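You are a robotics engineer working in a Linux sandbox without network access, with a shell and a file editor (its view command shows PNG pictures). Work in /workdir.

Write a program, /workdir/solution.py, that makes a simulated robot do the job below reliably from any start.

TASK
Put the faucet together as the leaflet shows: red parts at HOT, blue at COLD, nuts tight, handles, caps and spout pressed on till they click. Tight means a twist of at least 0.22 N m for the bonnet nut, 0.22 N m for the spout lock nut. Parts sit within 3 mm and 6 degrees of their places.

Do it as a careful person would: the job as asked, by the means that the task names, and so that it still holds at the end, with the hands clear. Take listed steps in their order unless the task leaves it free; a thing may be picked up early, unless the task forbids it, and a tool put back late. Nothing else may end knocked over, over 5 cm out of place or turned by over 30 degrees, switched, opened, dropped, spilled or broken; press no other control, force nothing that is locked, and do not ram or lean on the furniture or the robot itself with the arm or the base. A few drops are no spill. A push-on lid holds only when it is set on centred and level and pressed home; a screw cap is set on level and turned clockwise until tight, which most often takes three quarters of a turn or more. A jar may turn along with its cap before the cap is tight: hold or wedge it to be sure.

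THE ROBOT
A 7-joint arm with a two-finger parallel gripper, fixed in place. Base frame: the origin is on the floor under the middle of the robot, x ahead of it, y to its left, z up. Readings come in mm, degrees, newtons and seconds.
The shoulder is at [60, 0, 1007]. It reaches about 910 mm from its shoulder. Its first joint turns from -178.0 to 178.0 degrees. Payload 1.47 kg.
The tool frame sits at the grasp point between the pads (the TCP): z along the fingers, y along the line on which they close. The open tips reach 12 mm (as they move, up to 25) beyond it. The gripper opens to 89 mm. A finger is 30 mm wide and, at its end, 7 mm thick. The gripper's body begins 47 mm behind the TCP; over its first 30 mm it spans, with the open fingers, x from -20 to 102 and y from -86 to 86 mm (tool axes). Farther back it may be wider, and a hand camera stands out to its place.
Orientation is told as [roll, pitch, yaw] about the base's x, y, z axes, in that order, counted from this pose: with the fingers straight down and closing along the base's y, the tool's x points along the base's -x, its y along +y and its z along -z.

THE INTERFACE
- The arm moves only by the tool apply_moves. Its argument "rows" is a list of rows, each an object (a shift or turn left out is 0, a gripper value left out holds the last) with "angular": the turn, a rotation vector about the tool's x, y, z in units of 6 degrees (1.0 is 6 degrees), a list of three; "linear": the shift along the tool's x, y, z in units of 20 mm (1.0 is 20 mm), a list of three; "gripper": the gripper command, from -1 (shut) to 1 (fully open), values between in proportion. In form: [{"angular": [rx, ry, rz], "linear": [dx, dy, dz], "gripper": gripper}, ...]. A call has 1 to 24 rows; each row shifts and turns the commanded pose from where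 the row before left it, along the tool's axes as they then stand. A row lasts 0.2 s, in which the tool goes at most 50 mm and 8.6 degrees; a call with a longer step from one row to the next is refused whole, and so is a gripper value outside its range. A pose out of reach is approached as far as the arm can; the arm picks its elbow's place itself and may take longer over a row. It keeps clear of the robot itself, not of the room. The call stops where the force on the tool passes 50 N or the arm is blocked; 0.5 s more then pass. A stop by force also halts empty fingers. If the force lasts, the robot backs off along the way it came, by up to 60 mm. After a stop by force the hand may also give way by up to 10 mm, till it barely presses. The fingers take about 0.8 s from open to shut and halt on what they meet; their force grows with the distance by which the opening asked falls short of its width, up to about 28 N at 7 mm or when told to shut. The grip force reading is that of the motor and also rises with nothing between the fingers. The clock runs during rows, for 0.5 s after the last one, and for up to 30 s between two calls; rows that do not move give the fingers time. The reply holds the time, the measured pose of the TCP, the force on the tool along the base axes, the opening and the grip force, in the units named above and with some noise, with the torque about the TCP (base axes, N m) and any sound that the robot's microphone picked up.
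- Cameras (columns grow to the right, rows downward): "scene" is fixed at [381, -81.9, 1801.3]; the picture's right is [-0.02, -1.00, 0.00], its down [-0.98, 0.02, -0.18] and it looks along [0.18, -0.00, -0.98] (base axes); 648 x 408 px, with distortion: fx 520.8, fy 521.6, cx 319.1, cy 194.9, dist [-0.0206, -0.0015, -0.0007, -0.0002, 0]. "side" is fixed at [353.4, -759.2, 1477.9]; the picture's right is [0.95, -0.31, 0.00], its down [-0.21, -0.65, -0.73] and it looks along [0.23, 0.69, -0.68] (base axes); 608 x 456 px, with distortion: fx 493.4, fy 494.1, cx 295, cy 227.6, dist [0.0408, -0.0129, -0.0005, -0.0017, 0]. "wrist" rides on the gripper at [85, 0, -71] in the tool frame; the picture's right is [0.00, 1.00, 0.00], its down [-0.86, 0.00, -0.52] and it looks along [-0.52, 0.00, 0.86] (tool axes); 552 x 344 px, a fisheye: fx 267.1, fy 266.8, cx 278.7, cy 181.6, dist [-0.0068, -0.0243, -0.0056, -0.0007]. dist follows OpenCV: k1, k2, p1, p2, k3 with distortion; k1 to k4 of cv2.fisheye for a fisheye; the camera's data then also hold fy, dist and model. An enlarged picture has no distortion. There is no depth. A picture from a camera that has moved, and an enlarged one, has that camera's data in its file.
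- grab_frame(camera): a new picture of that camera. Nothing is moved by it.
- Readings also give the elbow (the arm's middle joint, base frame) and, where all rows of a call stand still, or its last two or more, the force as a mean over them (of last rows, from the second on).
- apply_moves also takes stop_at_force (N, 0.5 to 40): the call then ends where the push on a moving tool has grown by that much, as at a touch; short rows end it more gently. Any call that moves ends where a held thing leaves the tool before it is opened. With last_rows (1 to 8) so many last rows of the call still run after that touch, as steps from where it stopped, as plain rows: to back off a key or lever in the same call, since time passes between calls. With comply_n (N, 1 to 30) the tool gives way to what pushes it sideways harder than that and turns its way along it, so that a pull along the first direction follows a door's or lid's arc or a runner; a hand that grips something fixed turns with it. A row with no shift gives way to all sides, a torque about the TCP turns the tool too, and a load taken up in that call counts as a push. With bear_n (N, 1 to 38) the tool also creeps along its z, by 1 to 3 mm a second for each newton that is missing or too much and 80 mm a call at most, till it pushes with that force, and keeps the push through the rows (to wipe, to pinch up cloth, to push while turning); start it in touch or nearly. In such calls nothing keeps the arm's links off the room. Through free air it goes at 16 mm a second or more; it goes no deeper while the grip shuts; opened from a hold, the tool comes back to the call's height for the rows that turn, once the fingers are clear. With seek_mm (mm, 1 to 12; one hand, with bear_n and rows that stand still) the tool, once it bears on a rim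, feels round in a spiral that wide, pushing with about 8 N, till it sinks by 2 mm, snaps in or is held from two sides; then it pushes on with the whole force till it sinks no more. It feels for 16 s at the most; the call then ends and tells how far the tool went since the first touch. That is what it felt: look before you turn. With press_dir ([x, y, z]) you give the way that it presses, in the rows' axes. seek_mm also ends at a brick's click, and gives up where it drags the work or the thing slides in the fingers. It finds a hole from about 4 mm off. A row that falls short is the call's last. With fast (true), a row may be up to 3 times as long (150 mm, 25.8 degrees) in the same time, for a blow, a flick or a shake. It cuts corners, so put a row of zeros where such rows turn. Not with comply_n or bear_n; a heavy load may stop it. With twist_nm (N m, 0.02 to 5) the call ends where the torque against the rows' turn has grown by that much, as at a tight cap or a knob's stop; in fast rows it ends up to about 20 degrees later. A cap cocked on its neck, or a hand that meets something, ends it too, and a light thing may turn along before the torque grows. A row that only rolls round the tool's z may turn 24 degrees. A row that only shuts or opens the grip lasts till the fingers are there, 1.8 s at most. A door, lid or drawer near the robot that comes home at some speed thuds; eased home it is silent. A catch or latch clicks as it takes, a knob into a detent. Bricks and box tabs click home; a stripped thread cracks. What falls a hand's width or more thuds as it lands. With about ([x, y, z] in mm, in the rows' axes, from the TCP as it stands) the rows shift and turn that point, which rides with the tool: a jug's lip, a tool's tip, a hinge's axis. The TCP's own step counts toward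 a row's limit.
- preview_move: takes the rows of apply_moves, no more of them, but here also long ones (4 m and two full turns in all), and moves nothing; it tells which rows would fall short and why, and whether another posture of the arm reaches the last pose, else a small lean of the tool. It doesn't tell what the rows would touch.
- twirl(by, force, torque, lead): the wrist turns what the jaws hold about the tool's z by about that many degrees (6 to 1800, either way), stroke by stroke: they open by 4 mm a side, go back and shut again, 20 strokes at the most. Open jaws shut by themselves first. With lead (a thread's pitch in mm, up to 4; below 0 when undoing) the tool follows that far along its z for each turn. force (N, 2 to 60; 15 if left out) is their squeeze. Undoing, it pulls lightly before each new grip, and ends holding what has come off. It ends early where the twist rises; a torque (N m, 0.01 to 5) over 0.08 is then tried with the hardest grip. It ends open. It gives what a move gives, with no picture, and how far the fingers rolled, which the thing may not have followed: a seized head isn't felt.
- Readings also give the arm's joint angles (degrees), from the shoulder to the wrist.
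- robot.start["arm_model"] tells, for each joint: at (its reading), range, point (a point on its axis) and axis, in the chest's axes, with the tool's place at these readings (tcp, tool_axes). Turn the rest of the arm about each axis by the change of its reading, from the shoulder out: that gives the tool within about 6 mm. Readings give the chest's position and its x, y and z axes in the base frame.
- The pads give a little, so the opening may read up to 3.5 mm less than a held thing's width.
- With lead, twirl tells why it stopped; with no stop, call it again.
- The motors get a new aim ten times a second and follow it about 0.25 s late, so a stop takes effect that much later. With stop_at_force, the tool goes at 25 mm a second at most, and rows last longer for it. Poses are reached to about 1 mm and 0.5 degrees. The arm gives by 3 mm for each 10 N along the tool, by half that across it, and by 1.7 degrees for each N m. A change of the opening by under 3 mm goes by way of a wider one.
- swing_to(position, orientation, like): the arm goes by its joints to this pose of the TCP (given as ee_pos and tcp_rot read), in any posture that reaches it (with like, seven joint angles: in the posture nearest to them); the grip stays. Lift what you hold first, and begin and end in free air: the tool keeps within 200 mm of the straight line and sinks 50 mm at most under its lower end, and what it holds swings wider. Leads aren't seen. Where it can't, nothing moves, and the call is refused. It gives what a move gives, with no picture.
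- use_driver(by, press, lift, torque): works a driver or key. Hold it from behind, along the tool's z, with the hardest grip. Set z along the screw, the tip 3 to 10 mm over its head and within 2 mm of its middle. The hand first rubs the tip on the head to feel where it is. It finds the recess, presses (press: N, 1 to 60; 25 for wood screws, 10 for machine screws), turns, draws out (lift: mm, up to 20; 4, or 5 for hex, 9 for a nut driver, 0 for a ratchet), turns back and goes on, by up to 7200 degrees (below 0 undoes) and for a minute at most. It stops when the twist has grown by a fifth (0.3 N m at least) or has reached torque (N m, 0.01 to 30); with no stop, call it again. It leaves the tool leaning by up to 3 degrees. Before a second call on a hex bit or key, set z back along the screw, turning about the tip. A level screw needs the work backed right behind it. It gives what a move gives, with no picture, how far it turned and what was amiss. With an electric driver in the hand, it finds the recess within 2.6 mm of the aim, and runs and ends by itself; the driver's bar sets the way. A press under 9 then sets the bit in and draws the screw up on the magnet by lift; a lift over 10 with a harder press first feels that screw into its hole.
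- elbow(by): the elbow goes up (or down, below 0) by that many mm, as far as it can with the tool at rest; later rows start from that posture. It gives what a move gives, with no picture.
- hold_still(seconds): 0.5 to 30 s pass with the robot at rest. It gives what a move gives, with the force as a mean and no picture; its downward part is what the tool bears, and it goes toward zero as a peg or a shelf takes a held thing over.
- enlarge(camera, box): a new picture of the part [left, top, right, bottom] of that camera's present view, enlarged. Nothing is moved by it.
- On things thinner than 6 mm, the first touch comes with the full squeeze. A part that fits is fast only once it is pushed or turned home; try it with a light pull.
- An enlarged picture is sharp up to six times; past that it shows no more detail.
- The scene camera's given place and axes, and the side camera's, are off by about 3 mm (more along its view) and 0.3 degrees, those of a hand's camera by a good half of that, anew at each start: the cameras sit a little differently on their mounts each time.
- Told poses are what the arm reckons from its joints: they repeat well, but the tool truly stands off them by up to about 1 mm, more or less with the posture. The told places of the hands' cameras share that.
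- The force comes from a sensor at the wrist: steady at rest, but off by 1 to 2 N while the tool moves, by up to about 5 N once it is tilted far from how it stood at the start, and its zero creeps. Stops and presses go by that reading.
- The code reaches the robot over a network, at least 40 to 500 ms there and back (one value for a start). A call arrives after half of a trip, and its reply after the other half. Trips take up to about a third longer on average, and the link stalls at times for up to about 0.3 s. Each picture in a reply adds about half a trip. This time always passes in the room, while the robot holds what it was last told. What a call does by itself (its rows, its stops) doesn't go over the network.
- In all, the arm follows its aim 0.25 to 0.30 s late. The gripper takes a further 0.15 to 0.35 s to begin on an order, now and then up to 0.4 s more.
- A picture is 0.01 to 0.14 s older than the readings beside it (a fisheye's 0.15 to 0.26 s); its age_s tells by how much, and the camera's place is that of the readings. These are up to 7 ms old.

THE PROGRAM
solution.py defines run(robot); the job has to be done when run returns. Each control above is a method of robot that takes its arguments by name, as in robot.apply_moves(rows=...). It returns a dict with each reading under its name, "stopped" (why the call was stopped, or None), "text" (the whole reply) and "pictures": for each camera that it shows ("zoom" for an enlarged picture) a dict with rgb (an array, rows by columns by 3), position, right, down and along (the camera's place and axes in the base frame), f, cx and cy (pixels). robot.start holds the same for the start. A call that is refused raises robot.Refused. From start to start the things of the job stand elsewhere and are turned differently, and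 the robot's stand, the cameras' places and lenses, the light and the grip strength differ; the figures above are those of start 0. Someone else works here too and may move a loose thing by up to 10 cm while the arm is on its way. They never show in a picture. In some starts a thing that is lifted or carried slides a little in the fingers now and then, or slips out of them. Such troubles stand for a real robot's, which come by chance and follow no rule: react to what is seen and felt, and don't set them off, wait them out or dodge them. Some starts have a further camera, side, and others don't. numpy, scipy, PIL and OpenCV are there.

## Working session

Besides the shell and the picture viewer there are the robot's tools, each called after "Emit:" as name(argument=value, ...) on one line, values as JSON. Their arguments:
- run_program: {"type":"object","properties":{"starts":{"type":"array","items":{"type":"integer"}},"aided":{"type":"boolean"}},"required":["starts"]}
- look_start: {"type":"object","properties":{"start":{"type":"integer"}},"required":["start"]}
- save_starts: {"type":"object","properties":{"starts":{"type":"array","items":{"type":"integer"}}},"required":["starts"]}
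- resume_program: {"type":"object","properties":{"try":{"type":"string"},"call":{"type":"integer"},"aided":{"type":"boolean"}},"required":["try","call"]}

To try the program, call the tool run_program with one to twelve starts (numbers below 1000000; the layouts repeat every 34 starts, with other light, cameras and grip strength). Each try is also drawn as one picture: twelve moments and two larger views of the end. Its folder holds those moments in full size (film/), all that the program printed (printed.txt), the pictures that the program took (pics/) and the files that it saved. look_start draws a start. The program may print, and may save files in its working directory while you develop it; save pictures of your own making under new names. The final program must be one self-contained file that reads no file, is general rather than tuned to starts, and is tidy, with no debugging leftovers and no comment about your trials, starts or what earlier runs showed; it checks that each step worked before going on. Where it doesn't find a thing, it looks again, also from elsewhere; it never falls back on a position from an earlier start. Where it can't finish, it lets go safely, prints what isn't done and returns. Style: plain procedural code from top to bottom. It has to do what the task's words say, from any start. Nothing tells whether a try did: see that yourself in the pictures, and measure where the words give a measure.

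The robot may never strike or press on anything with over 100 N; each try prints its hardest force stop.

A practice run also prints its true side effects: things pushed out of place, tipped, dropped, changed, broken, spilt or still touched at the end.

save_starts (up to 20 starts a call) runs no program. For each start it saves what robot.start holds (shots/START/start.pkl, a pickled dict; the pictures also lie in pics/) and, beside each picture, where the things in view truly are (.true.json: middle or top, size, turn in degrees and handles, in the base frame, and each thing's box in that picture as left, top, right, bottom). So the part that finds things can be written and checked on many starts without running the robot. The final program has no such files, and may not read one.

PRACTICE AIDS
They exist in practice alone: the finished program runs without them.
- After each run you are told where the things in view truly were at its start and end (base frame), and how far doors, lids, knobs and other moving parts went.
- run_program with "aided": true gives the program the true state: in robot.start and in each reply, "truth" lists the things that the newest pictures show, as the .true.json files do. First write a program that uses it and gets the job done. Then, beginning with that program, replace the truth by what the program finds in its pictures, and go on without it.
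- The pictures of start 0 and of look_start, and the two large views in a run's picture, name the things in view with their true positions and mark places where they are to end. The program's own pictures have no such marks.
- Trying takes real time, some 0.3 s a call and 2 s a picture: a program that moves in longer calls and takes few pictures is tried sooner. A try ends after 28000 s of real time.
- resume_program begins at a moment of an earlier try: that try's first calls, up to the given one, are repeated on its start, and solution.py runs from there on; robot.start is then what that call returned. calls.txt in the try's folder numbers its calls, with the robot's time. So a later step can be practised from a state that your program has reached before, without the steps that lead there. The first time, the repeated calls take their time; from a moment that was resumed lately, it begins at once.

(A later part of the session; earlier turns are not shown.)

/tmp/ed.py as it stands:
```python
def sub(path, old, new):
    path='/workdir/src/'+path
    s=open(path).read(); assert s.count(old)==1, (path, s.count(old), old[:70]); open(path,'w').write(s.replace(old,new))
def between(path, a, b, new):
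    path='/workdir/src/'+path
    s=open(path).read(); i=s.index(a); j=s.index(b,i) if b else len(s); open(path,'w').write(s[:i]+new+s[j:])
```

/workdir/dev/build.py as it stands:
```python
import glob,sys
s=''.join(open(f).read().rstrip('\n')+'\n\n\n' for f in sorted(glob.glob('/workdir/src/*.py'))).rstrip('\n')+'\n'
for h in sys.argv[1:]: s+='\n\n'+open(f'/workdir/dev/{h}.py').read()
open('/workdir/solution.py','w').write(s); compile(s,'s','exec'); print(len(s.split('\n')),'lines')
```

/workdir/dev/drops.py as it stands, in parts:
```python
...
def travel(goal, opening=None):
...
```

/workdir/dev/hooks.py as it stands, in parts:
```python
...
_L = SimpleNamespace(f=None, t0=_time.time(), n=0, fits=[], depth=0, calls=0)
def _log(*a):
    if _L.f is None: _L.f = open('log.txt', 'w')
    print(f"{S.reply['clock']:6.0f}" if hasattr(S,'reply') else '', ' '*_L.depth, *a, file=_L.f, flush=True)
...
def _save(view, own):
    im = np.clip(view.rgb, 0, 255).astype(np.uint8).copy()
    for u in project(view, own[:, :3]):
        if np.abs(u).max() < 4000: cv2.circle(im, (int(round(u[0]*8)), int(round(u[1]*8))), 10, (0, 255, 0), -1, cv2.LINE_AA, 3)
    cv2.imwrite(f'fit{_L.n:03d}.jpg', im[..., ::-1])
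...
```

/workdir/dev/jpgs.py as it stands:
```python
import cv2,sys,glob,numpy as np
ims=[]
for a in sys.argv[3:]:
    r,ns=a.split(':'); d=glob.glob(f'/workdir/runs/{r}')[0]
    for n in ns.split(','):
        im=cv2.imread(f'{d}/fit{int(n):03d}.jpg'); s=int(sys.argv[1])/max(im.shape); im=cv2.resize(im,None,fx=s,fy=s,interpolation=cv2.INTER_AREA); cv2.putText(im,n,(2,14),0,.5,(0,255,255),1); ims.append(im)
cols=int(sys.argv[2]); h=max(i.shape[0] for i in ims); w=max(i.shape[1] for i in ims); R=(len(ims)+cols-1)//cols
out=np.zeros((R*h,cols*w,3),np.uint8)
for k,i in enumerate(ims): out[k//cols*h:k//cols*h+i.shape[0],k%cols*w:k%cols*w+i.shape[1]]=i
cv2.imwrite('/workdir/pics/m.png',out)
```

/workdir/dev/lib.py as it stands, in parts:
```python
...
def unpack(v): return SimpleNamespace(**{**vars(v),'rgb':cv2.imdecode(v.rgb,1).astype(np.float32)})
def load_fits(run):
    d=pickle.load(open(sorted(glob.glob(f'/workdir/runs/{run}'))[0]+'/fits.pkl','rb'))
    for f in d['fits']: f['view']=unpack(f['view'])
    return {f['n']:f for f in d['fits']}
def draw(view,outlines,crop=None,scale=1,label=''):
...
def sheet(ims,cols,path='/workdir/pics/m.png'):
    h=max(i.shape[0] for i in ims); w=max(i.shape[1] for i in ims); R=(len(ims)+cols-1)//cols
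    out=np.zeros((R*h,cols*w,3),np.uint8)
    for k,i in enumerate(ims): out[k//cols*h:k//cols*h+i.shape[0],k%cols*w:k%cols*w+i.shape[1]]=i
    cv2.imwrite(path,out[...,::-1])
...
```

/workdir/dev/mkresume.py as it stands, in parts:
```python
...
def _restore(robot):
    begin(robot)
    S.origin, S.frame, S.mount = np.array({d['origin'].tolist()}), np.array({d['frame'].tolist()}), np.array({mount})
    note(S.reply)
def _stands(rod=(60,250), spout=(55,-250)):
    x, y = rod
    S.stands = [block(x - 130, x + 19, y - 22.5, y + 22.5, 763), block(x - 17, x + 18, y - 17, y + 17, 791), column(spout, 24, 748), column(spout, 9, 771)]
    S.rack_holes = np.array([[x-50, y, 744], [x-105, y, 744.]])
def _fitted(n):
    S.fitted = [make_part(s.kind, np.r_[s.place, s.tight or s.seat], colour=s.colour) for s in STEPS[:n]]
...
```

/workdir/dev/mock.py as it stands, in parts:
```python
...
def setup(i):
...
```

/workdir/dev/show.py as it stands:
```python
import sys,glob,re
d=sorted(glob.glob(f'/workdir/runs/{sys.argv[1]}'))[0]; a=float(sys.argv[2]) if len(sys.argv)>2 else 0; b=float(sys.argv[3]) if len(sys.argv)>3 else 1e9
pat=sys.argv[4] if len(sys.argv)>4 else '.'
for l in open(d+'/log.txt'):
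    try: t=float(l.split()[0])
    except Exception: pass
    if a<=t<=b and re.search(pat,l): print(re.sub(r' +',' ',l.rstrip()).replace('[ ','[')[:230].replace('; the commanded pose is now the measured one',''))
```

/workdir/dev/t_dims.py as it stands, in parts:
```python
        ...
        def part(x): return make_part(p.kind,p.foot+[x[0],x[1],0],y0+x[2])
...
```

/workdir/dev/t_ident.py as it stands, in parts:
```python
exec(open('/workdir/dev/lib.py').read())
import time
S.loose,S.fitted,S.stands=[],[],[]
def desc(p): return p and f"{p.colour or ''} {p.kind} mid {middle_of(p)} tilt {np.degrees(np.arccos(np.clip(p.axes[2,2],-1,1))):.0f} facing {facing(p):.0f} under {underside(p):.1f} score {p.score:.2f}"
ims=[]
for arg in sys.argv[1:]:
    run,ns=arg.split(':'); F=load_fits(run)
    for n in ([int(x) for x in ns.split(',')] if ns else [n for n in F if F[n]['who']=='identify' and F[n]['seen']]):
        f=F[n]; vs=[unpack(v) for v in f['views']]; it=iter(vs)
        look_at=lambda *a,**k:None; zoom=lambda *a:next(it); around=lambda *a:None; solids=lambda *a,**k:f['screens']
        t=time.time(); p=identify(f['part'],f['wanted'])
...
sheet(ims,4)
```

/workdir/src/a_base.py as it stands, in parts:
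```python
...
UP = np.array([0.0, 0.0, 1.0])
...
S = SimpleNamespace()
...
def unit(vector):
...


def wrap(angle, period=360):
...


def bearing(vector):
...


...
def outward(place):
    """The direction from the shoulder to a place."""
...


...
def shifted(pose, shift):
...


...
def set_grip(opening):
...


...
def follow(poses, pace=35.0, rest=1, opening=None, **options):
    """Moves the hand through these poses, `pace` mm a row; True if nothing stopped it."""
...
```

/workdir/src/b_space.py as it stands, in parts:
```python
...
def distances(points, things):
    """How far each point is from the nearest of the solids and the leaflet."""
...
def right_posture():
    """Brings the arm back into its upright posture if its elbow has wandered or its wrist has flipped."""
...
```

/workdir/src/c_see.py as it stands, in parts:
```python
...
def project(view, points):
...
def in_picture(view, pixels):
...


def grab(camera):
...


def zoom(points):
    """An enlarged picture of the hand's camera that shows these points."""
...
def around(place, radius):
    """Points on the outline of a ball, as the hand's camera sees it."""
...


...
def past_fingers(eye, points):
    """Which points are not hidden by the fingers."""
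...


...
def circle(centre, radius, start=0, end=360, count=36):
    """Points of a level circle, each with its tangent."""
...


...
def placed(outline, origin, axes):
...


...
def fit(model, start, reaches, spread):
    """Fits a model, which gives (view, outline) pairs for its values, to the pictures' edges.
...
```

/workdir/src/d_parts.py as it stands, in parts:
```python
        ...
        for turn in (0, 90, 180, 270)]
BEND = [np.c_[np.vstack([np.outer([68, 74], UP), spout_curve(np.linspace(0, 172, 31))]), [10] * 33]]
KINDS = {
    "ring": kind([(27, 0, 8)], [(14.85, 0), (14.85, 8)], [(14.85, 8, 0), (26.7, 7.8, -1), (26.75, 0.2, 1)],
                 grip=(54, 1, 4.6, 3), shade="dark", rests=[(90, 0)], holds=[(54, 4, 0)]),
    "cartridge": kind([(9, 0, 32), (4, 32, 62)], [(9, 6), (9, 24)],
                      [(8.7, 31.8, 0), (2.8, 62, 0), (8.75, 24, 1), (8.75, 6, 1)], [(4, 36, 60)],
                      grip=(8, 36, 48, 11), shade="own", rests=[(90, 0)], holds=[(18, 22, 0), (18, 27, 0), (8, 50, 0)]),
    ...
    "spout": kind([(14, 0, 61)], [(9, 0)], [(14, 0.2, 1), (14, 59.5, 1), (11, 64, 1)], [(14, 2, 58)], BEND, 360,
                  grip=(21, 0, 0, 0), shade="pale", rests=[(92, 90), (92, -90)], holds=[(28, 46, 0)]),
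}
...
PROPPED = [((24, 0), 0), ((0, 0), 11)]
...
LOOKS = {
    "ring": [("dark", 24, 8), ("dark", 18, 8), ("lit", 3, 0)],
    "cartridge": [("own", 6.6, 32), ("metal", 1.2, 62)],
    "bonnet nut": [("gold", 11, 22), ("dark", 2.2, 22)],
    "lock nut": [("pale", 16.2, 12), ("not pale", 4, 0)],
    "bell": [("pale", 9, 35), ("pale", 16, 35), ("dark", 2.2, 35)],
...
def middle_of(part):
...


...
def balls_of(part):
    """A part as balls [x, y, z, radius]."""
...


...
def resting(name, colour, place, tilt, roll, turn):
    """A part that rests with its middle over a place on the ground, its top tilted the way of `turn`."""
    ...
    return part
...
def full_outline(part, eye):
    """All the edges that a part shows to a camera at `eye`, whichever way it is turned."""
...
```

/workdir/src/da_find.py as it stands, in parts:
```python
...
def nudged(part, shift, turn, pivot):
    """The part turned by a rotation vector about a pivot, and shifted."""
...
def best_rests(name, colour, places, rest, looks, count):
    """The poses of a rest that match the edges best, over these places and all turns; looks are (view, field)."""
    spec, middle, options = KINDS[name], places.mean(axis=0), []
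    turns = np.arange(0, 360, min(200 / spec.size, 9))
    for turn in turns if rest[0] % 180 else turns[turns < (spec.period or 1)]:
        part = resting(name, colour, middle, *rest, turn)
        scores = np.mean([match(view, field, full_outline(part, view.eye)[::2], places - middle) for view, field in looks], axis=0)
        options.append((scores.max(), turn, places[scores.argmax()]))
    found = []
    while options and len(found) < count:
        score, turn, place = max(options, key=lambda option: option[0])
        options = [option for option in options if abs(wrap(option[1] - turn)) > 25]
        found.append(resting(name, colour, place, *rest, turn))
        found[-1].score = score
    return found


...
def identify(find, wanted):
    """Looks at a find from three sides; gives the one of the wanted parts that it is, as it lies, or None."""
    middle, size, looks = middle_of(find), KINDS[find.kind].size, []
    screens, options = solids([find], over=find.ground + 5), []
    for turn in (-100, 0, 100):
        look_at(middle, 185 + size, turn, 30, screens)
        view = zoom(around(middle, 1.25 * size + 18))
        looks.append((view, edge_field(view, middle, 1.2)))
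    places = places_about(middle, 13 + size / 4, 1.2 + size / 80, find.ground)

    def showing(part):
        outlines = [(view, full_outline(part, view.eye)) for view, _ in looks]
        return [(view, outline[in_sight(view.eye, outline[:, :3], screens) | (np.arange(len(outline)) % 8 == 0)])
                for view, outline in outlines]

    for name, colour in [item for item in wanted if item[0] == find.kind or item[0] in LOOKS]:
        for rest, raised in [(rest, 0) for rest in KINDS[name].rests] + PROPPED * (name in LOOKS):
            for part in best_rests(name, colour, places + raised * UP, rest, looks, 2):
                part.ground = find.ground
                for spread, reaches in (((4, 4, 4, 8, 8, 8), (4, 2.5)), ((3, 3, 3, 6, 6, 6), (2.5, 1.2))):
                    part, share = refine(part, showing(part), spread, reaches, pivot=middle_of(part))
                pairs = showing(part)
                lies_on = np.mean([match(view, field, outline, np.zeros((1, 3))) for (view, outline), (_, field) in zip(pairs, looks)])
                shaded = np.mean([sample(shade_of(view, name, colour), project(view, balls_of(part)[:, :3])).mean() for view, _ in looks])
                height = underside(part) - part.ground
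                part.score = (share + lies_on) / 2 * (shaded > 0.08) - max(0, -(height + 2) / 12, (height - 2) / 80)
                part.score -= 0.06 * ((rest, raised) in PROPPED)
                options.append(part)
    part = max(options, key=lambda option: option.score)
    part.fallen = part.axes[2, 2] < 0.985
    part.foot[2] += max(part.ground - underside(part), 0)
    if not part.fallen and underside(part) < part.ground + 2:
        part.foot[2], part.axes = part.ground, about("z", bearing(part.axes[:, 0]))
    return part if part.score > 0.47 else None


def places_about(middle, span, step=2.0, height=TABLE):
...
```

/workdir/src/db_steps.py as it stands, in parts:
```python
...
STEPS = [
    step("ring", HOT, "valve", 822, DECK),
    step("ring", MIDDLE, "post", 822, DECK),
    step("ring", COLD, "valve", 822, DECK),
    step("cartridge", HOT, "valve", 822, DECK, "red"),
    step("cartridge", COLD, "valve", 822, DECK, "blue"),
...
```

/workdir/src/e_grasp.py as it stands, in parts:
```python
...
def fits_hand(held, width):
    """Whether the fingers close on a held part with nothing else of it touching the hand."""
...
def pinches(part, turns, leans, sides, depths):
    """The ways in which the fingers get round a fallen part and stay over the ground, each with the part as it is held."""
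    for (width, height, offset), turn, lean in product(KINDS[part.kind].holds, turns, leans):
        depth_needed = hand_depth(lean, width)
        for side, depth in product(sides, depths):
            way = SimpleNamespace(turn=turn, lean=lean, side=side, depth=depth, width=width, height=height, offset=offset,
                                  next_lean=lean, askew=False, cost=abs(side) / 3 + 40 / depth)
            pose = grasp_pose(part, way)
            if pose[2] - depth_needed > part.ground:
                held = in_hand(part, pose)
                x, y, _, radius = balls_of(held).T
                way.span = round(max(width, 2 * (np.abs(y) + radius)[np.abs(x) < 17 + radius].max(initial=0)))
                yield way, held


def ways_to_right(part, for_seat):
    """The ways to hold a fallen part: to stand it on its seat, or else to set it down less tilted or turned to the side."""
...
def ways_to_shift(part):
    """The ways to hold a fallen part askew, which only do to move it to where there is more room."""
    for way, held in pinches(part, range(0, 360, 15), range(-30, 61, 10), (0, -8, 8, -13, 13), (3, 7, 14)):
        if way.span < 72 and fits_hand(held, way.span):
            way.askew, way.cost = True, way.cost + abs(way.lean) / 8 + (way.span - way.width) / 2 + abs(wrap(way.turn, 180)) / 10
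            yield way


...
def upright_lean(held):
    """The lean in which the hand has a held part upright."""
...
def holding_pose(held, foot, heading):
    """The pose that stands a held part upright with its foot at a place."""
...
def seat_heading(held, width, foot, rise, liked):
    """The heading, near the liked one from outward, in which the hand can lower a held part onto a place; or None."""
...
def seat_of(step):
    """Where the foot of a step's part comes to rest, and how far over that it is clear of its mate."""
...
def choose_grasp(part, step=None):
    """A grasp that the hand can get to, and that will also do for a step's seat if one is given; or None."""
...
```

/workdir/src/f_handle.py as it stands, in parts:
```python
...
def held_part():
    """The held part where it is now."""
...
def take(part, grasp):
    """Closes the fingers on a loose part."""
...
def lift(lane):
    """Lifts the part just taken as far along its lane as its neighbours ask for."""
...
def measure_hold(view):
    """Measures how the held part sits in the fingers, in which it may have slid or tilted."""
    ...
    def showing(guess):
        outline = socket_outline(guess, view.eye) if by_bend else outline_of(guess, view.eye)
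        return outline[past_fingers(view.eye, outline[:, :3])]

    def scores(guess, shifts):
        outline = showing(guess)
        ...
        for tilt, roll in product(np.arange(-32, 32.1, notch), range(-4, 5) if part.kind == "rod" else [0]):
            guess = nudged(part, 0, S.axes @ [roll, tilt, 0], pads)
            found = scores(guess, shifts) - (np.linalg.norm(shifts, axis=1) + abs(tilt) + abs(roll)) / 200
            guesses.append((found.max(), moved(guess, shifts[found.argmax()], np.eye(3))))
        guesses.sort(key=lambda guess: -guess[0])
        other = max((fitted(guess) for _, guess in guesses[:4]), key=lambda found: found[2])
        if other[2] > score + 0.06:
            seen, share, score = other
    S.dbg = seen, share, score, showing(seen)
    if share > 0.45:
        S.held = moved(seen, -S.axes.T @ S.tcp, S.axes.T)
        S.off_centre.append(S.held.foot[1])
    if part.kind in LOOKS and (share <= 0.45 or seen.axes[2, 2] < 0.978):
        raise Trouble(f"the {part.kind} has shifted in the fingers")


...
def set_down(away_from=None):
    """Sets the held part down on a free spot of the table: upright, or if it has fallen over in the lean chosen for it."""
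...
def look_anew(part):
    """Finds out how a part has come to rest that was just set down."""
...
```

```bash
cd /workdir; OMP_NUM_THREADS=1 python3 dev/t_ident.py 035_start14:107,115 035_start13:111 035_start8:106 2>&1 | cut -c1-260
```

```text
035_start14 107 was  spout mid [ -88.77 -132.71  754.51] tilt 93 facing -149 under 740.1 score 0.54 | now  spout mid [ -88.68 -132.85  754.77] tilt 93 facing -148 under 740.0 score 0.55 12s
035_start14 115 was  spout mid [ -91.09 -138.45  754.  ] tilt 94 facing -173 under 740.0 score 0.55 | now  spout mid [ -88.41 -138.78  753.91] tilt 94 facing -174 under 740.0 score 0.56 12s
035_start13 111 was  spout mid [-145.95 -144.06  754.53] tilt 94 facing 117 under 740.0 score 0.58 | now  spout mid [-144.03 -145.06  754.36] tilt 94 facing 117 under 740.0 score 0.59 12s
035_start8 106 was  spout mid [  49.32 -276.72  754.85] tilt 91 facing -162 under 740.0 score 0.49 | now  spout mid [  49.46 -276.72  755.01] tilt 91 facing -162 under 740.0 score 0.50 12s
```

View /workdir/pics/m.png

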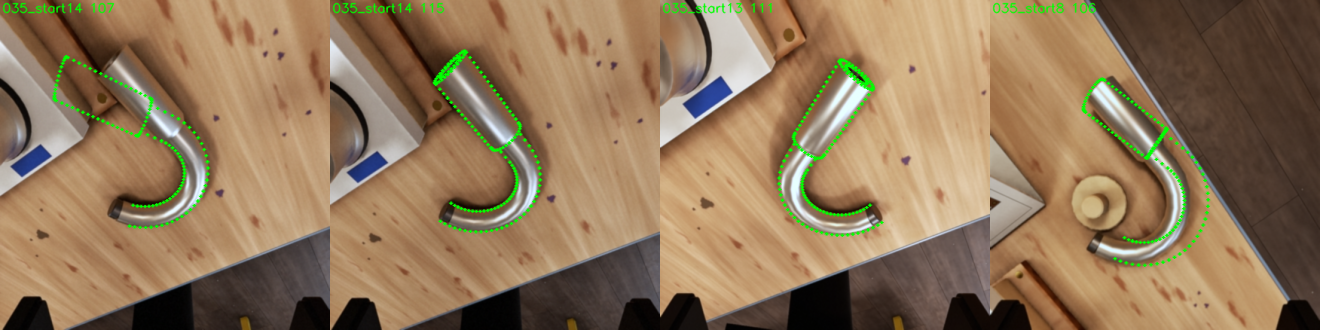

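```bash
cd /workdir; cat > /tmp/t_sp.py <<'EOF'
exec(open('/workdir/dev/lib.py').read())
ims=[]
for run,n in (('035_start14',115),('035_start13',111)):
    f=load_fits(run)[n]; vs=[unpack(v) for v in f['views']]; p0=f['seen']
    def outl(v,eye):
        p=nudged(p0,v[:3],v[3:6],middle_of(p0)); r,R,zc,rs,hs=v[6:]; e=(eye-p.foot)@p.axes
        a=np.radians(np.linspace(0,165,40)); c=np.c_[R*np.cos(a)-R,0*a,zc+R*np.sin(a)]
        def tb(points,radius):
            across=np.cross(unit(np.gradient(points,axis=0)),unit(points-e)); sides=[points+s*unit(across)*radius for s in(1,-1)]
            return np.vstack([np.c_[s,unit(np.gradient(s,axis=0))] for s in sides])
        b=bearing(e)
        return placed(np.vstack([tb(c,r),tb(np.linspace([0,0,3],[0,0,55],16),rs),circle([0,0,0],rs,b-70,b+70,10),circle([0,0,hs],rs,b-70,b+70,10)]),p.foot,p.axes)
    v,share=fit(lambda v:[(w,outl(v,w.eye)) for w in vs],np.r_[np.zeros(6),10,45,80,14,61],(4,3,2,1.2,1),np.array([5]*6+[3,5,5,2,5.]))
    print(v,share); ims+= [draw(w,[outl(v,w.eye)],scale=440/w.rgb.shape[1]) for w in vs]
sheet(ims,3)
EOF
python3 /tmp/t_sp.py
```

```text
[ 1.73 -0.12 -1.66 -0.13  0.9   0.01 10.53 44.83 78.45 14.15 61.19] 0.8787878787878788
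[ 1.66  0.23 -1.82  0.62  1.28 -1.41 10.5  44.89 78.01 14.07 60.4 ] 0.8585858585858586
```

View /workdir/pics/m.png

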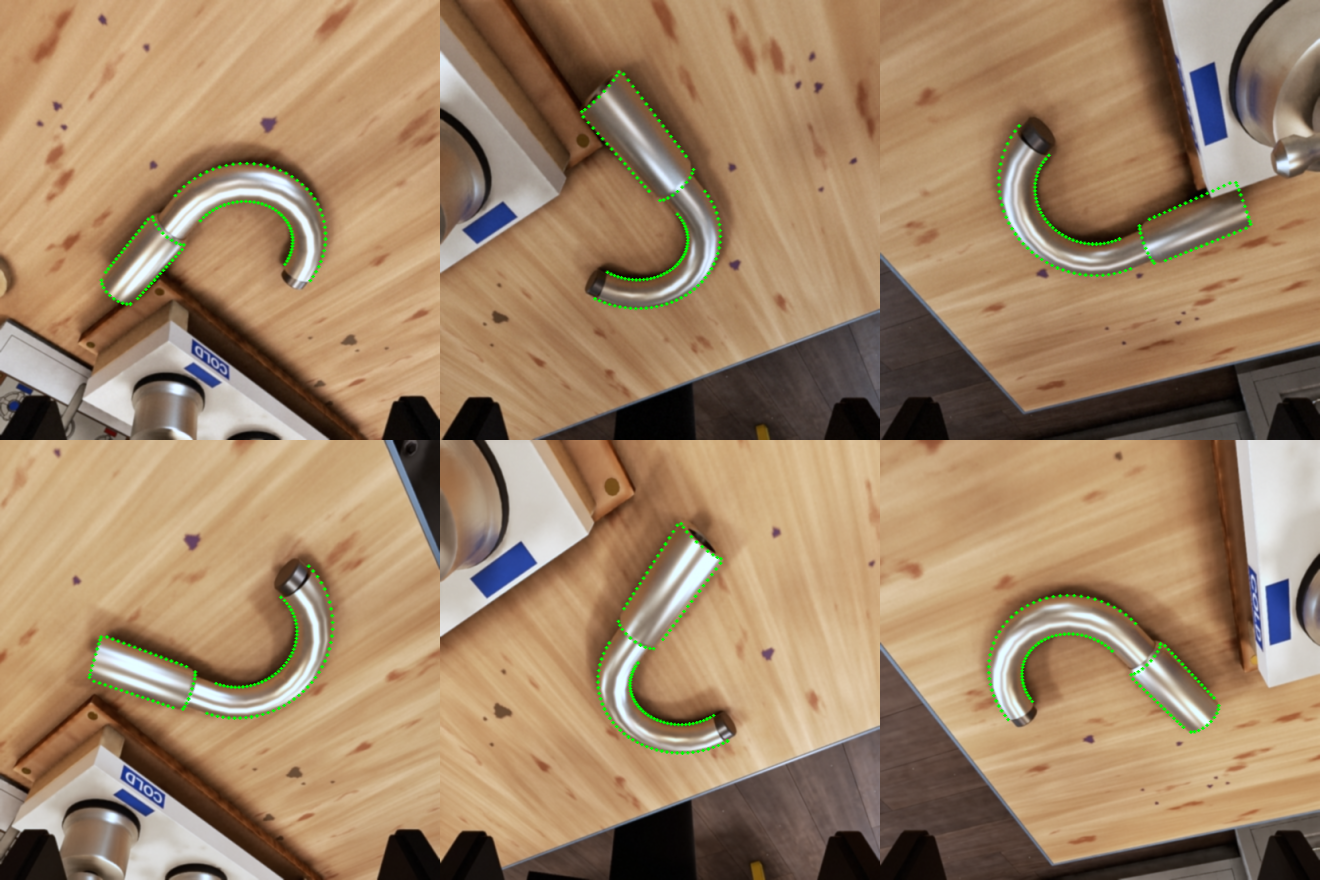

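```bash
cd /workdir; python3 dev/show.py 035_start14 2003 1e9 '.' | grep -v "finds" | head -24 | cut -c1-200;  python3 dev/jpgs.py 330 4 035_start14:117,118,119,120
```

```text
 2012 picked open 27.9 grip 27.9 held [13.5 -0.3 43.5] j [-22.4, 38.8, 27.0, 117.0, 107.1, 33.8, -157.3]
 2022 fit 117 fitted spout at [-0.6 -0.4 872.4] d [-0.8 -0.3 0.1] rot [0.2 -0.3 0. ] share 0.22 n 78
 2022 fit 118 fitted spout at [0.1 17.3 873.9] d [-1.1 0.2 -0.5] rot [-0.1 1. 0. ] share 0.41 n 119
 2022 fit 119 fitted spout at [-0.1 2. 873.3] d [-0.7 0.2 -0.1] rot [-0.2 0.4 0. ] share 0.29 n 78
 2022 fit 120 fitted spout at [-0.3 6.1 864.3] d [-0.1 -0.1 0.2] rot [-0. -0.2 -0. ] share 0.37 n 83
 2022 fit 121 fitted spout at [-0.3 7.9 881.2] d [1.2 -0.1 -0.5] rot [0.1 1. 0. ] share 0.33 n 78
 2022 fit 122 measure_mate post at [0.4 0.6 798. ] d [0.4 0.6 0. ] rot [0. 0. 0.] share 0.94 n 52
 2030 settle miss [1. 0.4 -0.2 -0. 0. ] pose [0.8 11.7 903.4 89.2 -32.6]
 2031 lower 4 gap 26.5 F [0.6 1.3 -1.5] xy [1.4 0.7]
 2036 fit 123 fitted spout at [1.1 -0.8 872.4] d [-0.5 1.4 0.1] rot [0.1 -0.4 0. ] share 0.27 n 77
 2036 fit 124 fitted spout at [-0.5 17. 874.8] d [-0.1 -0.4 0.3] rot [0.3 -0.7 -0. ] share 0.44 n 117
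 2036 fit 125 fitted spout at [-0.4 4.6 863.3] d [0.7 -0.1 -0.1] rot [0.2 -0.1 -0. ] share 0.40 n 83
 2036 fit 126 fitted spout at [-0.6 6.8 864.3] d [-0.5 -0.4 0.5] rot [0.1 -1. -0. ] share 0.39 n 82
 2036 fit 127 fitted spout at [1. 1.9 873.4] d [-0.2 1.3 -0.3] rot [0. 0.7 -0. ] share 0.27 n 78
 2036 fit 128 measure_mate post at [0.4 1. 798. ] d [0.4 1. 0. ] rot [0. 0. 0.] share 0.96 n 52
 2041 settle miss [0.1 -0.3 0.9 0.1 -0.2] pose [0.9 12.1 903.4 89.2 -32.6]
 2043 lower 4 gap 26.4 F [0.9 1.5 -2. ] xy [0.9 1. ]
 2047 fit 129 fitted spout at [0.9 -1.2 872.6] d [-0.8 1. 0. ] rot [-0.2 -0.7 0. ] share 0.25 n 77
 2047 fit 130 fitted spout at [-0.2 18.7 876. ] d [-0.1 -0.3 0. ] rot [0.1 -0.3 0. ] share 0.41 n 116
 2047 fit 131 fitted spout at [1.4 1.4 873.4] d [-0.4 1.4 -0.1] rot [0.1 -0.1 -0. ] share 0.31 n 78
 2047 fit 132 fitted spout at [0.9 -0.7 868.7] d [-0.7 0.9 0.6] rot [-0. -1.2 -0. ] share 0.29 n 80
 2047 fit 133 fitted spout at [-0.5 4.7 863.4] d [0.9 -0.5 -0.3] rot [0.3 0.5 -0. ] share 0.34 n 82
 2047 fit 134 measure_mate post at [0.3 0.6 798. ] d [0.3 0.6 0. ] rot [0. 0. 0.] share 0.96 n 52
 2054 settle miss [0.6 -0.7 -0.6 0.1 -0.1] pose [0.7 9.1 903.4 89.2 -32.6]
```

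View /workdir/pics/m.png

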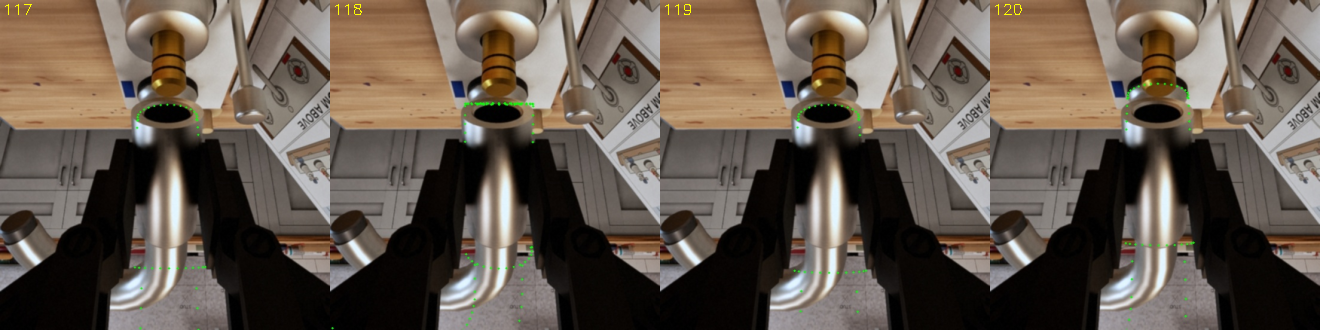

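```bash
cd /workdir; cat dev/mkresume.py; cat dev/resumed.py | head -30 | cut -c1-200; cat dev/tiplib.py | head -40 | cut -c1-200; head -3 runs/035_start14/calls.txt
```

```text
"""python3 dev/mkresume.py RUN body.py -> dev/resumed.py"""
import sys,pickle,re,numpy as np
d=pickle.load(open(f'/workdir/runs/{sys.argv[1]}/fits.pkl','rb'))
log=open(f'/workdir/runs/{sys.argv[1]}/log.txt').read()
mount=re.search(r'mount (\[.*\])',log).group(1)
s=f'''
def _restore(robot):
    begin(robot)
    S.origin, S.frame, S.mount = np.array({d['origin'].tolist()}), np.array({d['frame'].tolist()}), np.array({mount})
    note(S.reply)
def _stands(rod=(60,250), spout=(55,-250)):
    x, y = rod
    S.stands = [block(x - 130, x + 19, y - 22.5, y + 22.5, 763), block(x - 17, x + 18, y - 17, y + 17, 791), column(spout, 24, 748), column(spout, 9, 771)]
    S.rack_holes = np.array([[x-50, y, 744], [x-105, y, 744.]])
def _fitted(n):
    S.fitted = [make_part(s.kind, np.r_[s.place, s.tight or s.seat], colour=s.colour) for s in STEPS[:n]]
def _F(): return S.frame.T @ S.reply['ft_force'], (S.frame.T @ S.reply['ft_torque']).round(2).tolist()
'''+open(sys.argv[2]).read()
open('/workdir/dev/resumed.py','w').write(s)

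def _restore(robot):
    begin(robot)
    S.origin, S.frame, S.mount = np.array([627.3117545763473, 384.9026508823815, 0.0]), np.array([[0.7071772130561925, -0.7070363423007875, 0.0], [0.7070363423007875, 0.7071772130561924, 0.0], [0.0, 0
    note(S.reply)
def _stands(rod=(60,250), spout=(55,-250)):
    x, y = rod
    S.stands = [block(x - 130, x + 19, y - 22.5, y + 22.5, 763), block(x - 17, x + 18, y - 17, y + 17, 791), column(spout, 24, 748), column(spout, 9, 771)]
    S.rack_holes = np.array([[x-50, y, 744], [x-105, y, 744.]])
def _fitted(n):
    S.fitted = [make_part(s.kind, np.r_[s.place, s.tight or s.seat], colour=s.colour) for s in STEPS[:n]]
def _F(): return S.frame.T @ S.reply['ft_force'], (S.frame.T @ S.reply['ft_torque']).round(2).tolist()
def _run(robot):
    _restore(robot); _stands(); S.balance = np.ones(3); shots = []
    for name, x, y, r in (('bell',-181,219,45),('nut180',-190,259,35),('spout',-150,195,95),('handle',-12,182,42),('cap',-162,82,25),('nut',-161,31,35),('collar',-122,-28,42),('cap180',-170,-42,25),('
        for turn in ((-100, 0, 100) if len(shots) % 2 == 0 else (100, 0, -100)):
            at = np.array([x, y, 755.])
            try: look_at(at, 190 + r / 2, turn, 30); shots.append((name, at, _pack(zoom(around(at, r))))); _log(name, S.pose, S.reply['joint angles'])
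            except Trouble as e: _log(e)
    _pickle.dump(dict(shots=shots), open('close.pkl', 'wb'))
def _pack(v): return SimpleNamespace(**{**vars(v), 'rgb': cv2.imencode('.png', np.clip(v.rgb + .5, 0, 255).astype(np.uint8))[1]})
def _truth():
    T = {}
    for p in ([-260, -200, 1060], [-260, 220, 1060]):
        travel(make_pose(np.array(p, float), outward(np.array(p)), 10), WIDE_OPEN)
        for c in ('scene', 'side', 'wrist'):
            if c in S.robot.start['pictures']:
                for t in S.robot.grab_frame(camera=c).get('truth', []): T[(t['name'], tuple(np.round(t['centre'], -1)))] = dict(t, at=S.frame.T @ (np.array(t['centre']) - S.origin))
    return list(T.values())
def _tip(part, rng, extra, lean=60):
    gs = [g for g, _ in zip(grasps(part, False), range(300))]
    g = min(gs, key=lambda g: g.lean + abs(g.pose[3] - outward(g.pose)) / 30)
    take(part, g); lift(g.lane)
    balls = np.vstack([hand_balls(S.width + 20), balls_of(S.held)]); best = []
    for s in level_grid(np.arange(-175, -100, 15.), np.arange(-240, 241, 20.), TABLE).reshape(-1, 3):
        for h in (-55, 55):
            p = make_pose(s, outward(s) + h, lean if part.kind != 'spout' else 10); p[2] = clear_height(p, balls, solids(), 6)
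            wr = p[:3] - 247 * hand_axes(*p[3:])[:, 2] - S.shoulder
            if reachable(p) and np.hypot(*wr[:2]) > 300: best.append((p[2] + rng.random() * 5 - min(sideways(s[:1], s[1:2], solids()).min(), 50) / 3, p))
    p = min(best, key=lambda b: b[0])[1]; p[2] += extra
    travel(p); hp = held_part(); set_grip(S.width + 20); S.held = None
    follow([shifted(S.pose, [0, 0, 90])]); note(S.robot.hold_still(seconds=1))
    S.loose.append(make_part('bell', [*(hp.foot + 12 * hp.axes[:, 2])[:2], TABLE])); _log('dropped', part.kind, hp.foot, S.reply['joint angles'])
1 1.2 s hold_still
2 1.8 s grab_frame
3 2.6 s grab_frame
```

```bash
cd /workdir; cat > /tmp/e4.py <<'EOF'
exec(open('/tmp/ed.py').read())
sub('d_parts.py','holds=[(28, 46, 0)]','holds=[(21, 78, 0), (21, 84, 0)]')
sub('d_parts.py','[10] * 33]]','[10.4] * 33]]')
sub('da_find.py','if abs(wrap(option[1] - turn)) > 25]','if abs(wrap(option[1] - turn)) > min(800 / spec.size, 25)]')
sub('da_find.py','rest, looks, 2):','rest, looks, 2 if name in LOOKS else 4):')
sub('da_find.py','''                part.score -= 0.06 * ((rest, raised) in PROPPED)
''','''                sunk = -distances(balls_of(part)[:, :3], screens).min()
                part.score -= 0.06 * ((rest, raised) in PROPPED) + max(sunk - 3, 0) / 100
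''')
sub('da_find.py','places_about(middle, 13 + size / 4,','places_about(middle, 10 + size / 2.5,')
sub('f_handle.py','''        return outline[past_fingers(view.eye, outline[:, :3])]

    def scores''','''        return outline[past_fingers(view.eye, outline[:, :3]) & in_picture(view, project(view, outline[:, :3]))]

    def scores''')
sub('f_handle.py','''    S.dbg = seen, share, score, showing(seen)
''','')
EOF
python3 /tmp/e4.py; OMP_NUM_THREADS=1 python3 dev/t_ident.py 035_start14:107,109,113 035_start8:106 035_start11:71 035_start16:92,72 2>&1 | cut -c1-260; OMP_NUM_THREADS=1 python3 dev/t_crowd.py 5 8 spout
```

```text
035_start14 107 was  spout mid [ -88.77 -132.71  754.51] tilt 93 facing -149 under 740.1 score 0.54 | now  spout mid [ -89.55 -137.98  754.81] tilt 94 facing -172 under 740.0 score 0.53 20s
035_start14 109 was  spout mid [ -93.01 -133.26  754.87] tilt 92 facing -149 under 740.0 score 0.54 | now  spout mid [ -89.05 -138.32  754.83] tilt 94 facing -173 under 740.0 score 0.55 21s
035_start14 113 was  spout mid [ -89.2  -131.31  753.5 ] tilt 93 facing -149 under 740.0 score 0.54 | now  spout mid [ -89.4  -132.74  754.06] tilt 93 facing -153 under 740.0 score 0.56 21s
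035_start8 106 was  spout mid [  49.32 -276.72  754.85] tilt 91 facing -162 under 740.0 score 0.49 | now  spout mid [  58.18 -267.7   754.28] tilt 92 facing -175 under 740.0 score 0.59 19s
035_start11 71 was None | now  bell mid [-117.87 -137.97  768.16] tilt 30 facing 86 under 740.0 score 0.71 5s
035_start16 92 was red cap mid [ 54.85 208.03 747.  ] tilt 0 facing -1 under 740.0 score 0.62 | now red cap mid [ 53.57 210.6  748.15] tilt 44 facing -67 under 740.0 score 0.73 3s
035_start16 72 was  handle mid [-62.87 115.06 757.13] tilt 54 facing -160 under 740.0 score 0.56 | now  handle mid [-62.81 114.92 756.97] tilt 53 facing -161 under 740.1 score 0.56 7s
0 spout 92 at [-128.  -53.] f 16: [spou ASKEW t345 L0 w21/35] ->92 [spou ASKEW t345 L0 w21/35] ->92 [spou ASKEW t345 L0 w21/35] ->92 [spou ASKEW t345 L0 w21/35] ->92 [spou ASKEW t345 L0 w21/35] ->92 [spou ASKEW t345 L0 w21/35] ->92 [spou ASKEW t345 L0 w21/35] ->92 [spou ASKEW t345 L0 w21/35] ->92 FAIL there is no room to take the spout 37s
16 spout 92 at [-100.   28.] f 163: [spou ASKEW t165 L0 w21/35] ->92 [spou ASKEW t165 L0 w21/35] ->92 [spou ASKEW t165 L0 w21/35] ->92 [spou ASKEW t165 L0 w21/35] ->92 [spou ASKEW t165 L0 w21/35] ->92 [spou ASKEW t165 L0 w21/35] ->92 [spou ASKEW t165 L0 w21/35] ->92 [spou ASKEW t165 L0 w21/35] ->92 FAIL there is no room to take the spout 39s
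8 spout 92 at [-122.  175.] f 7: [spou ASKEW t345 L0 w21/35] ->92 [spou ASKEW t345 L0 w21/35] ->92 [spou ASKEW t345 L0 w21/35] ->92 [spou ASKEW t345 L0 w21/35] ->92 [spou ASKEW t345 L0 w21/35] ->92 [spou ASKEW t345 L0 w21/35] ->92 [spou ASKEW t345 L0 w21/35] ->92 [spou ASKEW t345 L0 w21/35] ->92 FAIL there is no room to take the spout 37s
9 spout 92 at [   8. -249.] f -171: [spou ASKEW t165 L40 w21/44] ->92 [spou ASKEW t165 L0 w21/35] ->92 [spou ASKEW t165 L0 w21/35] ->92 [spou ASKEW t165 L0 w21/35] ->92 [spou ASKEW t165 L0 w21/35] ->92 [spou ASKEW t165 L0 w21/35] ->92 [spou ASKEW t165 L0 w21/35] ->92 [spou ASKEW t165 L0 w21/35] ->92 FAIL there is no room to take the spout 35s
18 spout 92 at [-124.  165.] f 5: [spou ASKEW t345 L0 w21/35] ->92 [spou ASKEW t345 L0 w21/35] ->92 [spou ASKEW t345 L0 w21/35] ->92 [spou ASKEW t345 L0 w21/35] ->92 [spou ASKEW t345 L0 w21/35] ->92 [spou ASKEW t345 L0 w21/35] ->92 [spou ASKEW t345 L0 w21/35] ->92 [spou ASKEW t345 L0 w21/35] ->92 FAIL there is no room to take the spout 36s
8 spout 92 at [  -2. -237.] f 110: [spou ASKEW t165 L10 w21/35] ->92 [spou ASKEW t165 L0 w21/35] ->92 [spou ASKEW t165 L0 w21/35] ->92 [spou ASKEW t165 L0 w21/35] ->92 [spou ASKEW t165 L0 w21/35] ->92 [spou ASKEW t165 L0 w21/35] ->92 [spou ASKEW t165 L0 w21/35] ->92 [spou ASKEW t165 L0 w21/35] ->92 FAIL there is no room to take the spout 37s
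6 spout 92 at [-126.  -24.] f 38: [spou ASKEW t345 L0 w21/35] ->92 [spou ASKEW t345 L0 w21/35] ->92 [spou ASKEW t345 L0 w21/35] ->92 [spou ASKEW t345 L0 w21/35] ->92 [spou ASKEW t345 L0 w21/35] ->92 [spou ASKEW t345 L0 w21/35] ->92 [spou ASKEW t345 L0 w21/35] ->92 [spou ASKEW t345 L0 w21/35] ->92 FAIL there is no room to take the spout 38s
8 spout 92 at [-105.  213.] f 128: [spou ASKEW t165 L0 w21/35] ->92 [spou ASKEW t165 L0 w21/35] ->92 [spou ASKEW t165 L0 w21/35] ->92 [spou ASKEW t165 L0 w21/35] ->92 [spou ASKEW t165 L0 w21/35] ->92 [spou ASKEW t165 L0 w21/35] ->92 [spou ASKEW t165 L0 w21/35] ->92 [spou ASKEW t165 L0 w21/35] ->92 FAIL there is no room to take the spout 38s<string>:51: RuntimeWarning: invalid value encountered in sqrt
```

```bash
cd /workdir; cat > /tmp/e5.py <<'EOF'
exec(open('/tmp/ed.py').read())
sub('e_grasp.py','''                x, y, _, radius = balls_of(held).T
                way.span = round(max(width, 2 * (np.abs(y) + radius)[np.abs(x) < 17 + radius].max(initial=0)))
                yield way, held
''','''                x, y, z, radius = balls_of(held).T
                between = (np.abs(x) < 16 + radius / 2) & (z > -8) & (np.abs(y) < 38)
                way.span = round(max(width, 2 * (np.abs(y) + radius)[between].max(initial=0)))
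                if way.span < 72:
                    yield way, held
''')
sub('e_grasp.py','if way.span < 72 and fits_hand(held, way.span):','if fits_hand(held, way.span):')
sub('d_parts.py','holds=[(21, 78, 0), (21, 84, 0)]','holds=[(21, 73, 0), (28, 50, 0)]')
EOF
python3 /tmp/e5.py; cat > /tmp/t.py <<'EOF'
exec(open('/workdir/dev/mock.py').read())
setup(3)
p=resting('spout',None,np.array([-150,0,740.]),92,90,90)
for w in sorted(ways_to_right(p,True),key=lambda w:w.cost): print(w.turn,w.lean,w.side,w.depth,w.width,w.span,round(w.cost,1))
EOF
python3 /tmp/t.py; grep -h "ease left" runs/03[45]*/log.txt | head -5
```

```text
180 61 -11 16 28 28 19.0
180 56 -11 16 28 28 19.2
180 61 -11 11 28 28 20.1
180 56 -11 11 28 28 20.3
180 61 -6 7 28 28 20.5
180 56 -6 7 28 28 20.7
0 -39 11 11 28 28 21.0
0 -34 11 11 28 28 21.2
0 -39 6 7 28 28 21.4
0 -34 6 7 28 28 21.6
180 61 -11 7 21 25 22.2
180 61 -11 7 28 28 22.2
180 56 -11 7 28 28 22.4
0 -39 11 7 28 28 23.1
0 -34 11 7 28 28 23.3
0 -39 0 4 28 28 23.7
0 -34 0 4 28 28 23.9
180 61 -6 4 28 28 24.8
180 56 -6 4 28 28 25.0
0 -39 6 4 28 28 25.7
0 -34 6 4 28 28 25.9
180 61 -11 4 21 25 26.5
180 61 -11 4 28 28 26.5
180 56 -11 4 21 25 26.7
180 56 -11 4 28 28 26.7
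0 -39 11 4 28 28 27.4
0 -34 11 4 28 28 27.6
  1853    ease left 0.0 push [ 0.3  0.1 -2.9]
  1034    ease left -0.6 push [-0.6 -0.1 -3.1]
  1299    ease left 0.7 push [-0.6 -0.  -2.9]
  1627    ease left 0.1 push [-0.4 -0.5 -2.4]
   655    ease left -10.9 push [-1.3  0.7 14.2]
```

```bash
cd /workdir; awk '$2>1303 && $2<1316' runs/035_start13/calls.txt; cat > /tmp/body.py <<'EOF'
def _run(robot):
    _restore(robot); _stands(); _fitted(16); S.homes = {'spout': np.array([55, -250, 748.])}
    set_grip(30); follow([shifted(S.pose, [0, 0, 60])])
    part = resting('spout', None, np.array([-144, -145, 740.]), 92, 90, 117); S.loose = [part]
    st = STEPS[16]; _w = ways_to_right
    for want in ((28, 55, 180, -11, 16), (21, 73, 180, -11, 7), (28, 50, 0, 11, 11), (28, 52, 180, -6, 7)):
        try:
            right_posture(); part = look_anew(part)
            KINDS['spout'].holds = [(*want[:2], 0)]
            globals()['ways_to_right'] = lambda p, s: [w for w in _w(p, s) if (w.turn, w.side, w.depth) == want[2:]]
            g = choose_grasp(part, st)
            if not g: _log('no grasp', want); continue
            take(part, g); lift(g.lane); back = S.pose; h0 = S.held
            seat, rise = seat_of(st); heading = seat_heading(S.held, S.width, seat, rise, S.pose[3] - outward(S.pose))
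            travel(holding_pose(S.held, seat + (rise + 10) * UP, heading)); p = held_part()
            view = zoom(np.vstack([around(e, 50) for e in (p.foot, p.foot + 61 * UP)])); measure_hold(view)
            _L.n += 1; _save(view, full_outline(held_part(), view.eye)); _L.n += 1; v = grab('side' if 'side' in robot.start['pictures'] else 'scene'); _save(v, full_outline(held_part(), v.eye))
            _log('RESULT', want, _L.n, 'lean', upright_lean(h0), '->', upright_lean(S.held), h0.foot, S.held.foot, S.opening)
            S.next_lean = g.lean; part = set_down()
        except Trouble as e: _log('trouble', want, e); break
EOF
python3 dev/mkresume.py 035_start13 /tmp/body.py; python3 dev/build.py hooks resumed
```

```text
572 1303.5 s apply_moves
573 1304.7 s apply_moves
574 1305.7 s apply_moves
575 1307.0 s apply_moves
576 1308.6 s hold_still
577 1310.0 s apply_moves
578 1311.0 s apply_moves
579 1314.5 s apply_moves
580 1314.6 s enlarge
1887 lines
```

Emit:
resume_program(try="035_start13", call=576)

```text
start 13: the program ran to its end; ended at 1354 s after 13 calls; force stops 0; side effects: none; picture: runs/036_start13/film.png
truly, at the start (base frame, mm): base ring middle [294.0, 242.0, 744.0], turned -59.0 degrees; base ring middle [441.0, 181.0, 744.0], turned 21.0 degrees; base ring middle [576.0, -16.0, 744.0], turned 178.0 degrees; red cartridge middle [396.0, 280.0, 771.0], turned 57.0 degrees; tall trim bell middle [405.0, 433.0, 757.0], turned -54.0 degrees; blue cartridge middle [326.0, 372.0, 771.0], turned 111.0 degrees; tall trim bell middle [517.0, 46.0, 757.0], turned 54.0 degrees; low spout collar middle [509.0, 227.0, 751.0], turned -42.0 degrees; lift rod middle [421.0, 534.0, 805.0], turned -45.0 degrees; bonnet nut middle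 [372.0, 217.0, 751.0], turned 30.0 degrees; cross handle middle [264.0, 410.0, 753.0], turned -58.0 degrees; red index cap middle [426.0, 338.0, 747.0], turned -148.0 degrees; bonnet nut middle [475.0, 110.0, 751.0], turned -44.0 degrees; cross handle middle [573.0, 107.0, 753.0], turned -53.0 degrees; blue index cap middle [523.0, 141.0, 747.0], turned -111.0 degrees; spout lock nut middle [454.0, 267.0, 746.0], turned -45.0 degrees
truly, at the end (base frame, mm): base ring middle [555.0, 315.0, 802.0], turned -73.0 degrees; base ring middle [483.0, 387.0, 802.0], turned 37.0 degrees; base ring middle [626.0, 243.0, 802.0], turned -152.0 degrees; red cartridge middle [484.0, 387.0, 829.0], turned 60.0 degrees; tall trim bell middle [483.0, 386.0, 823.0], turned -70.0 degrees; blue cartridge middle [626.0, 243.0, 829.0], turned 80.0 degrees; tall trim bell middle [626.0, 243.0, 823.0], turned 72.0 degrees; low spout collar middle [555.0, 315.0, 817.0], turned -37.0 degrees; lift rod middle [582.0, 341.0, 813.0], turned -68.0 degrees; bonnet nut middle [483.0, 387.0, 823.0], turned 21.0 degrees; cross handle middle [483.0, 387.0, 859.0], turned -45.0 degrees; red index cap middle [483.0, 387.0, 874.0], turned -136.0 degrees; bonnet nut middle [627.0, 243.0, 823.0], turned -55.0 degrees; cross handle middle [627.0, 243.0, 859.0], turned -43.0 degrees; blue index cap middle [627.0, 243.0, 874.0], turned -106.0 degrees; spout lock nut middle [555.0, 315.0, 812.0], turned -59.0 degrees
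```

```bash
cd /workdir; python3 dev/show.py 036_start13 | cut -c1-220 | head -30
```

```text
 1327 identify 1 spout mid [-144. -145. 753.9] tilt 92 facing 117 under 740.0 score 0.60 -> spout mid [-146.8 -147. 753. ] tilt 91 facing 104 under 740.0 score 0.54 30s
 1327 pick spout [-88.4 -196.9 756.3] pose [-102.2 -140.9 769.1 -76.1 61. ] side -11 slack 6 spout mid [-146.8 -147. 753. ] tilt 91 facing 104 under 740.0 score 0.54 depth 16 hold (28, 55, 0) next None
 1354 fit 2 look_closely spout at [-85.4 -195.7 756.3] d [-0.1 0.2 0. ] rot [0. 0. 0.1] share 0.35 n 115
 1354 !! take Trouble the spout is not where it was | pose [-102.2 -140.5 829.6 -75.7 60.9] open 34.0
 1354 trouble (28, 55, 180, -11, 16) the spout is not where it was
 1354 END real 873 calls 9 fitted 16
```

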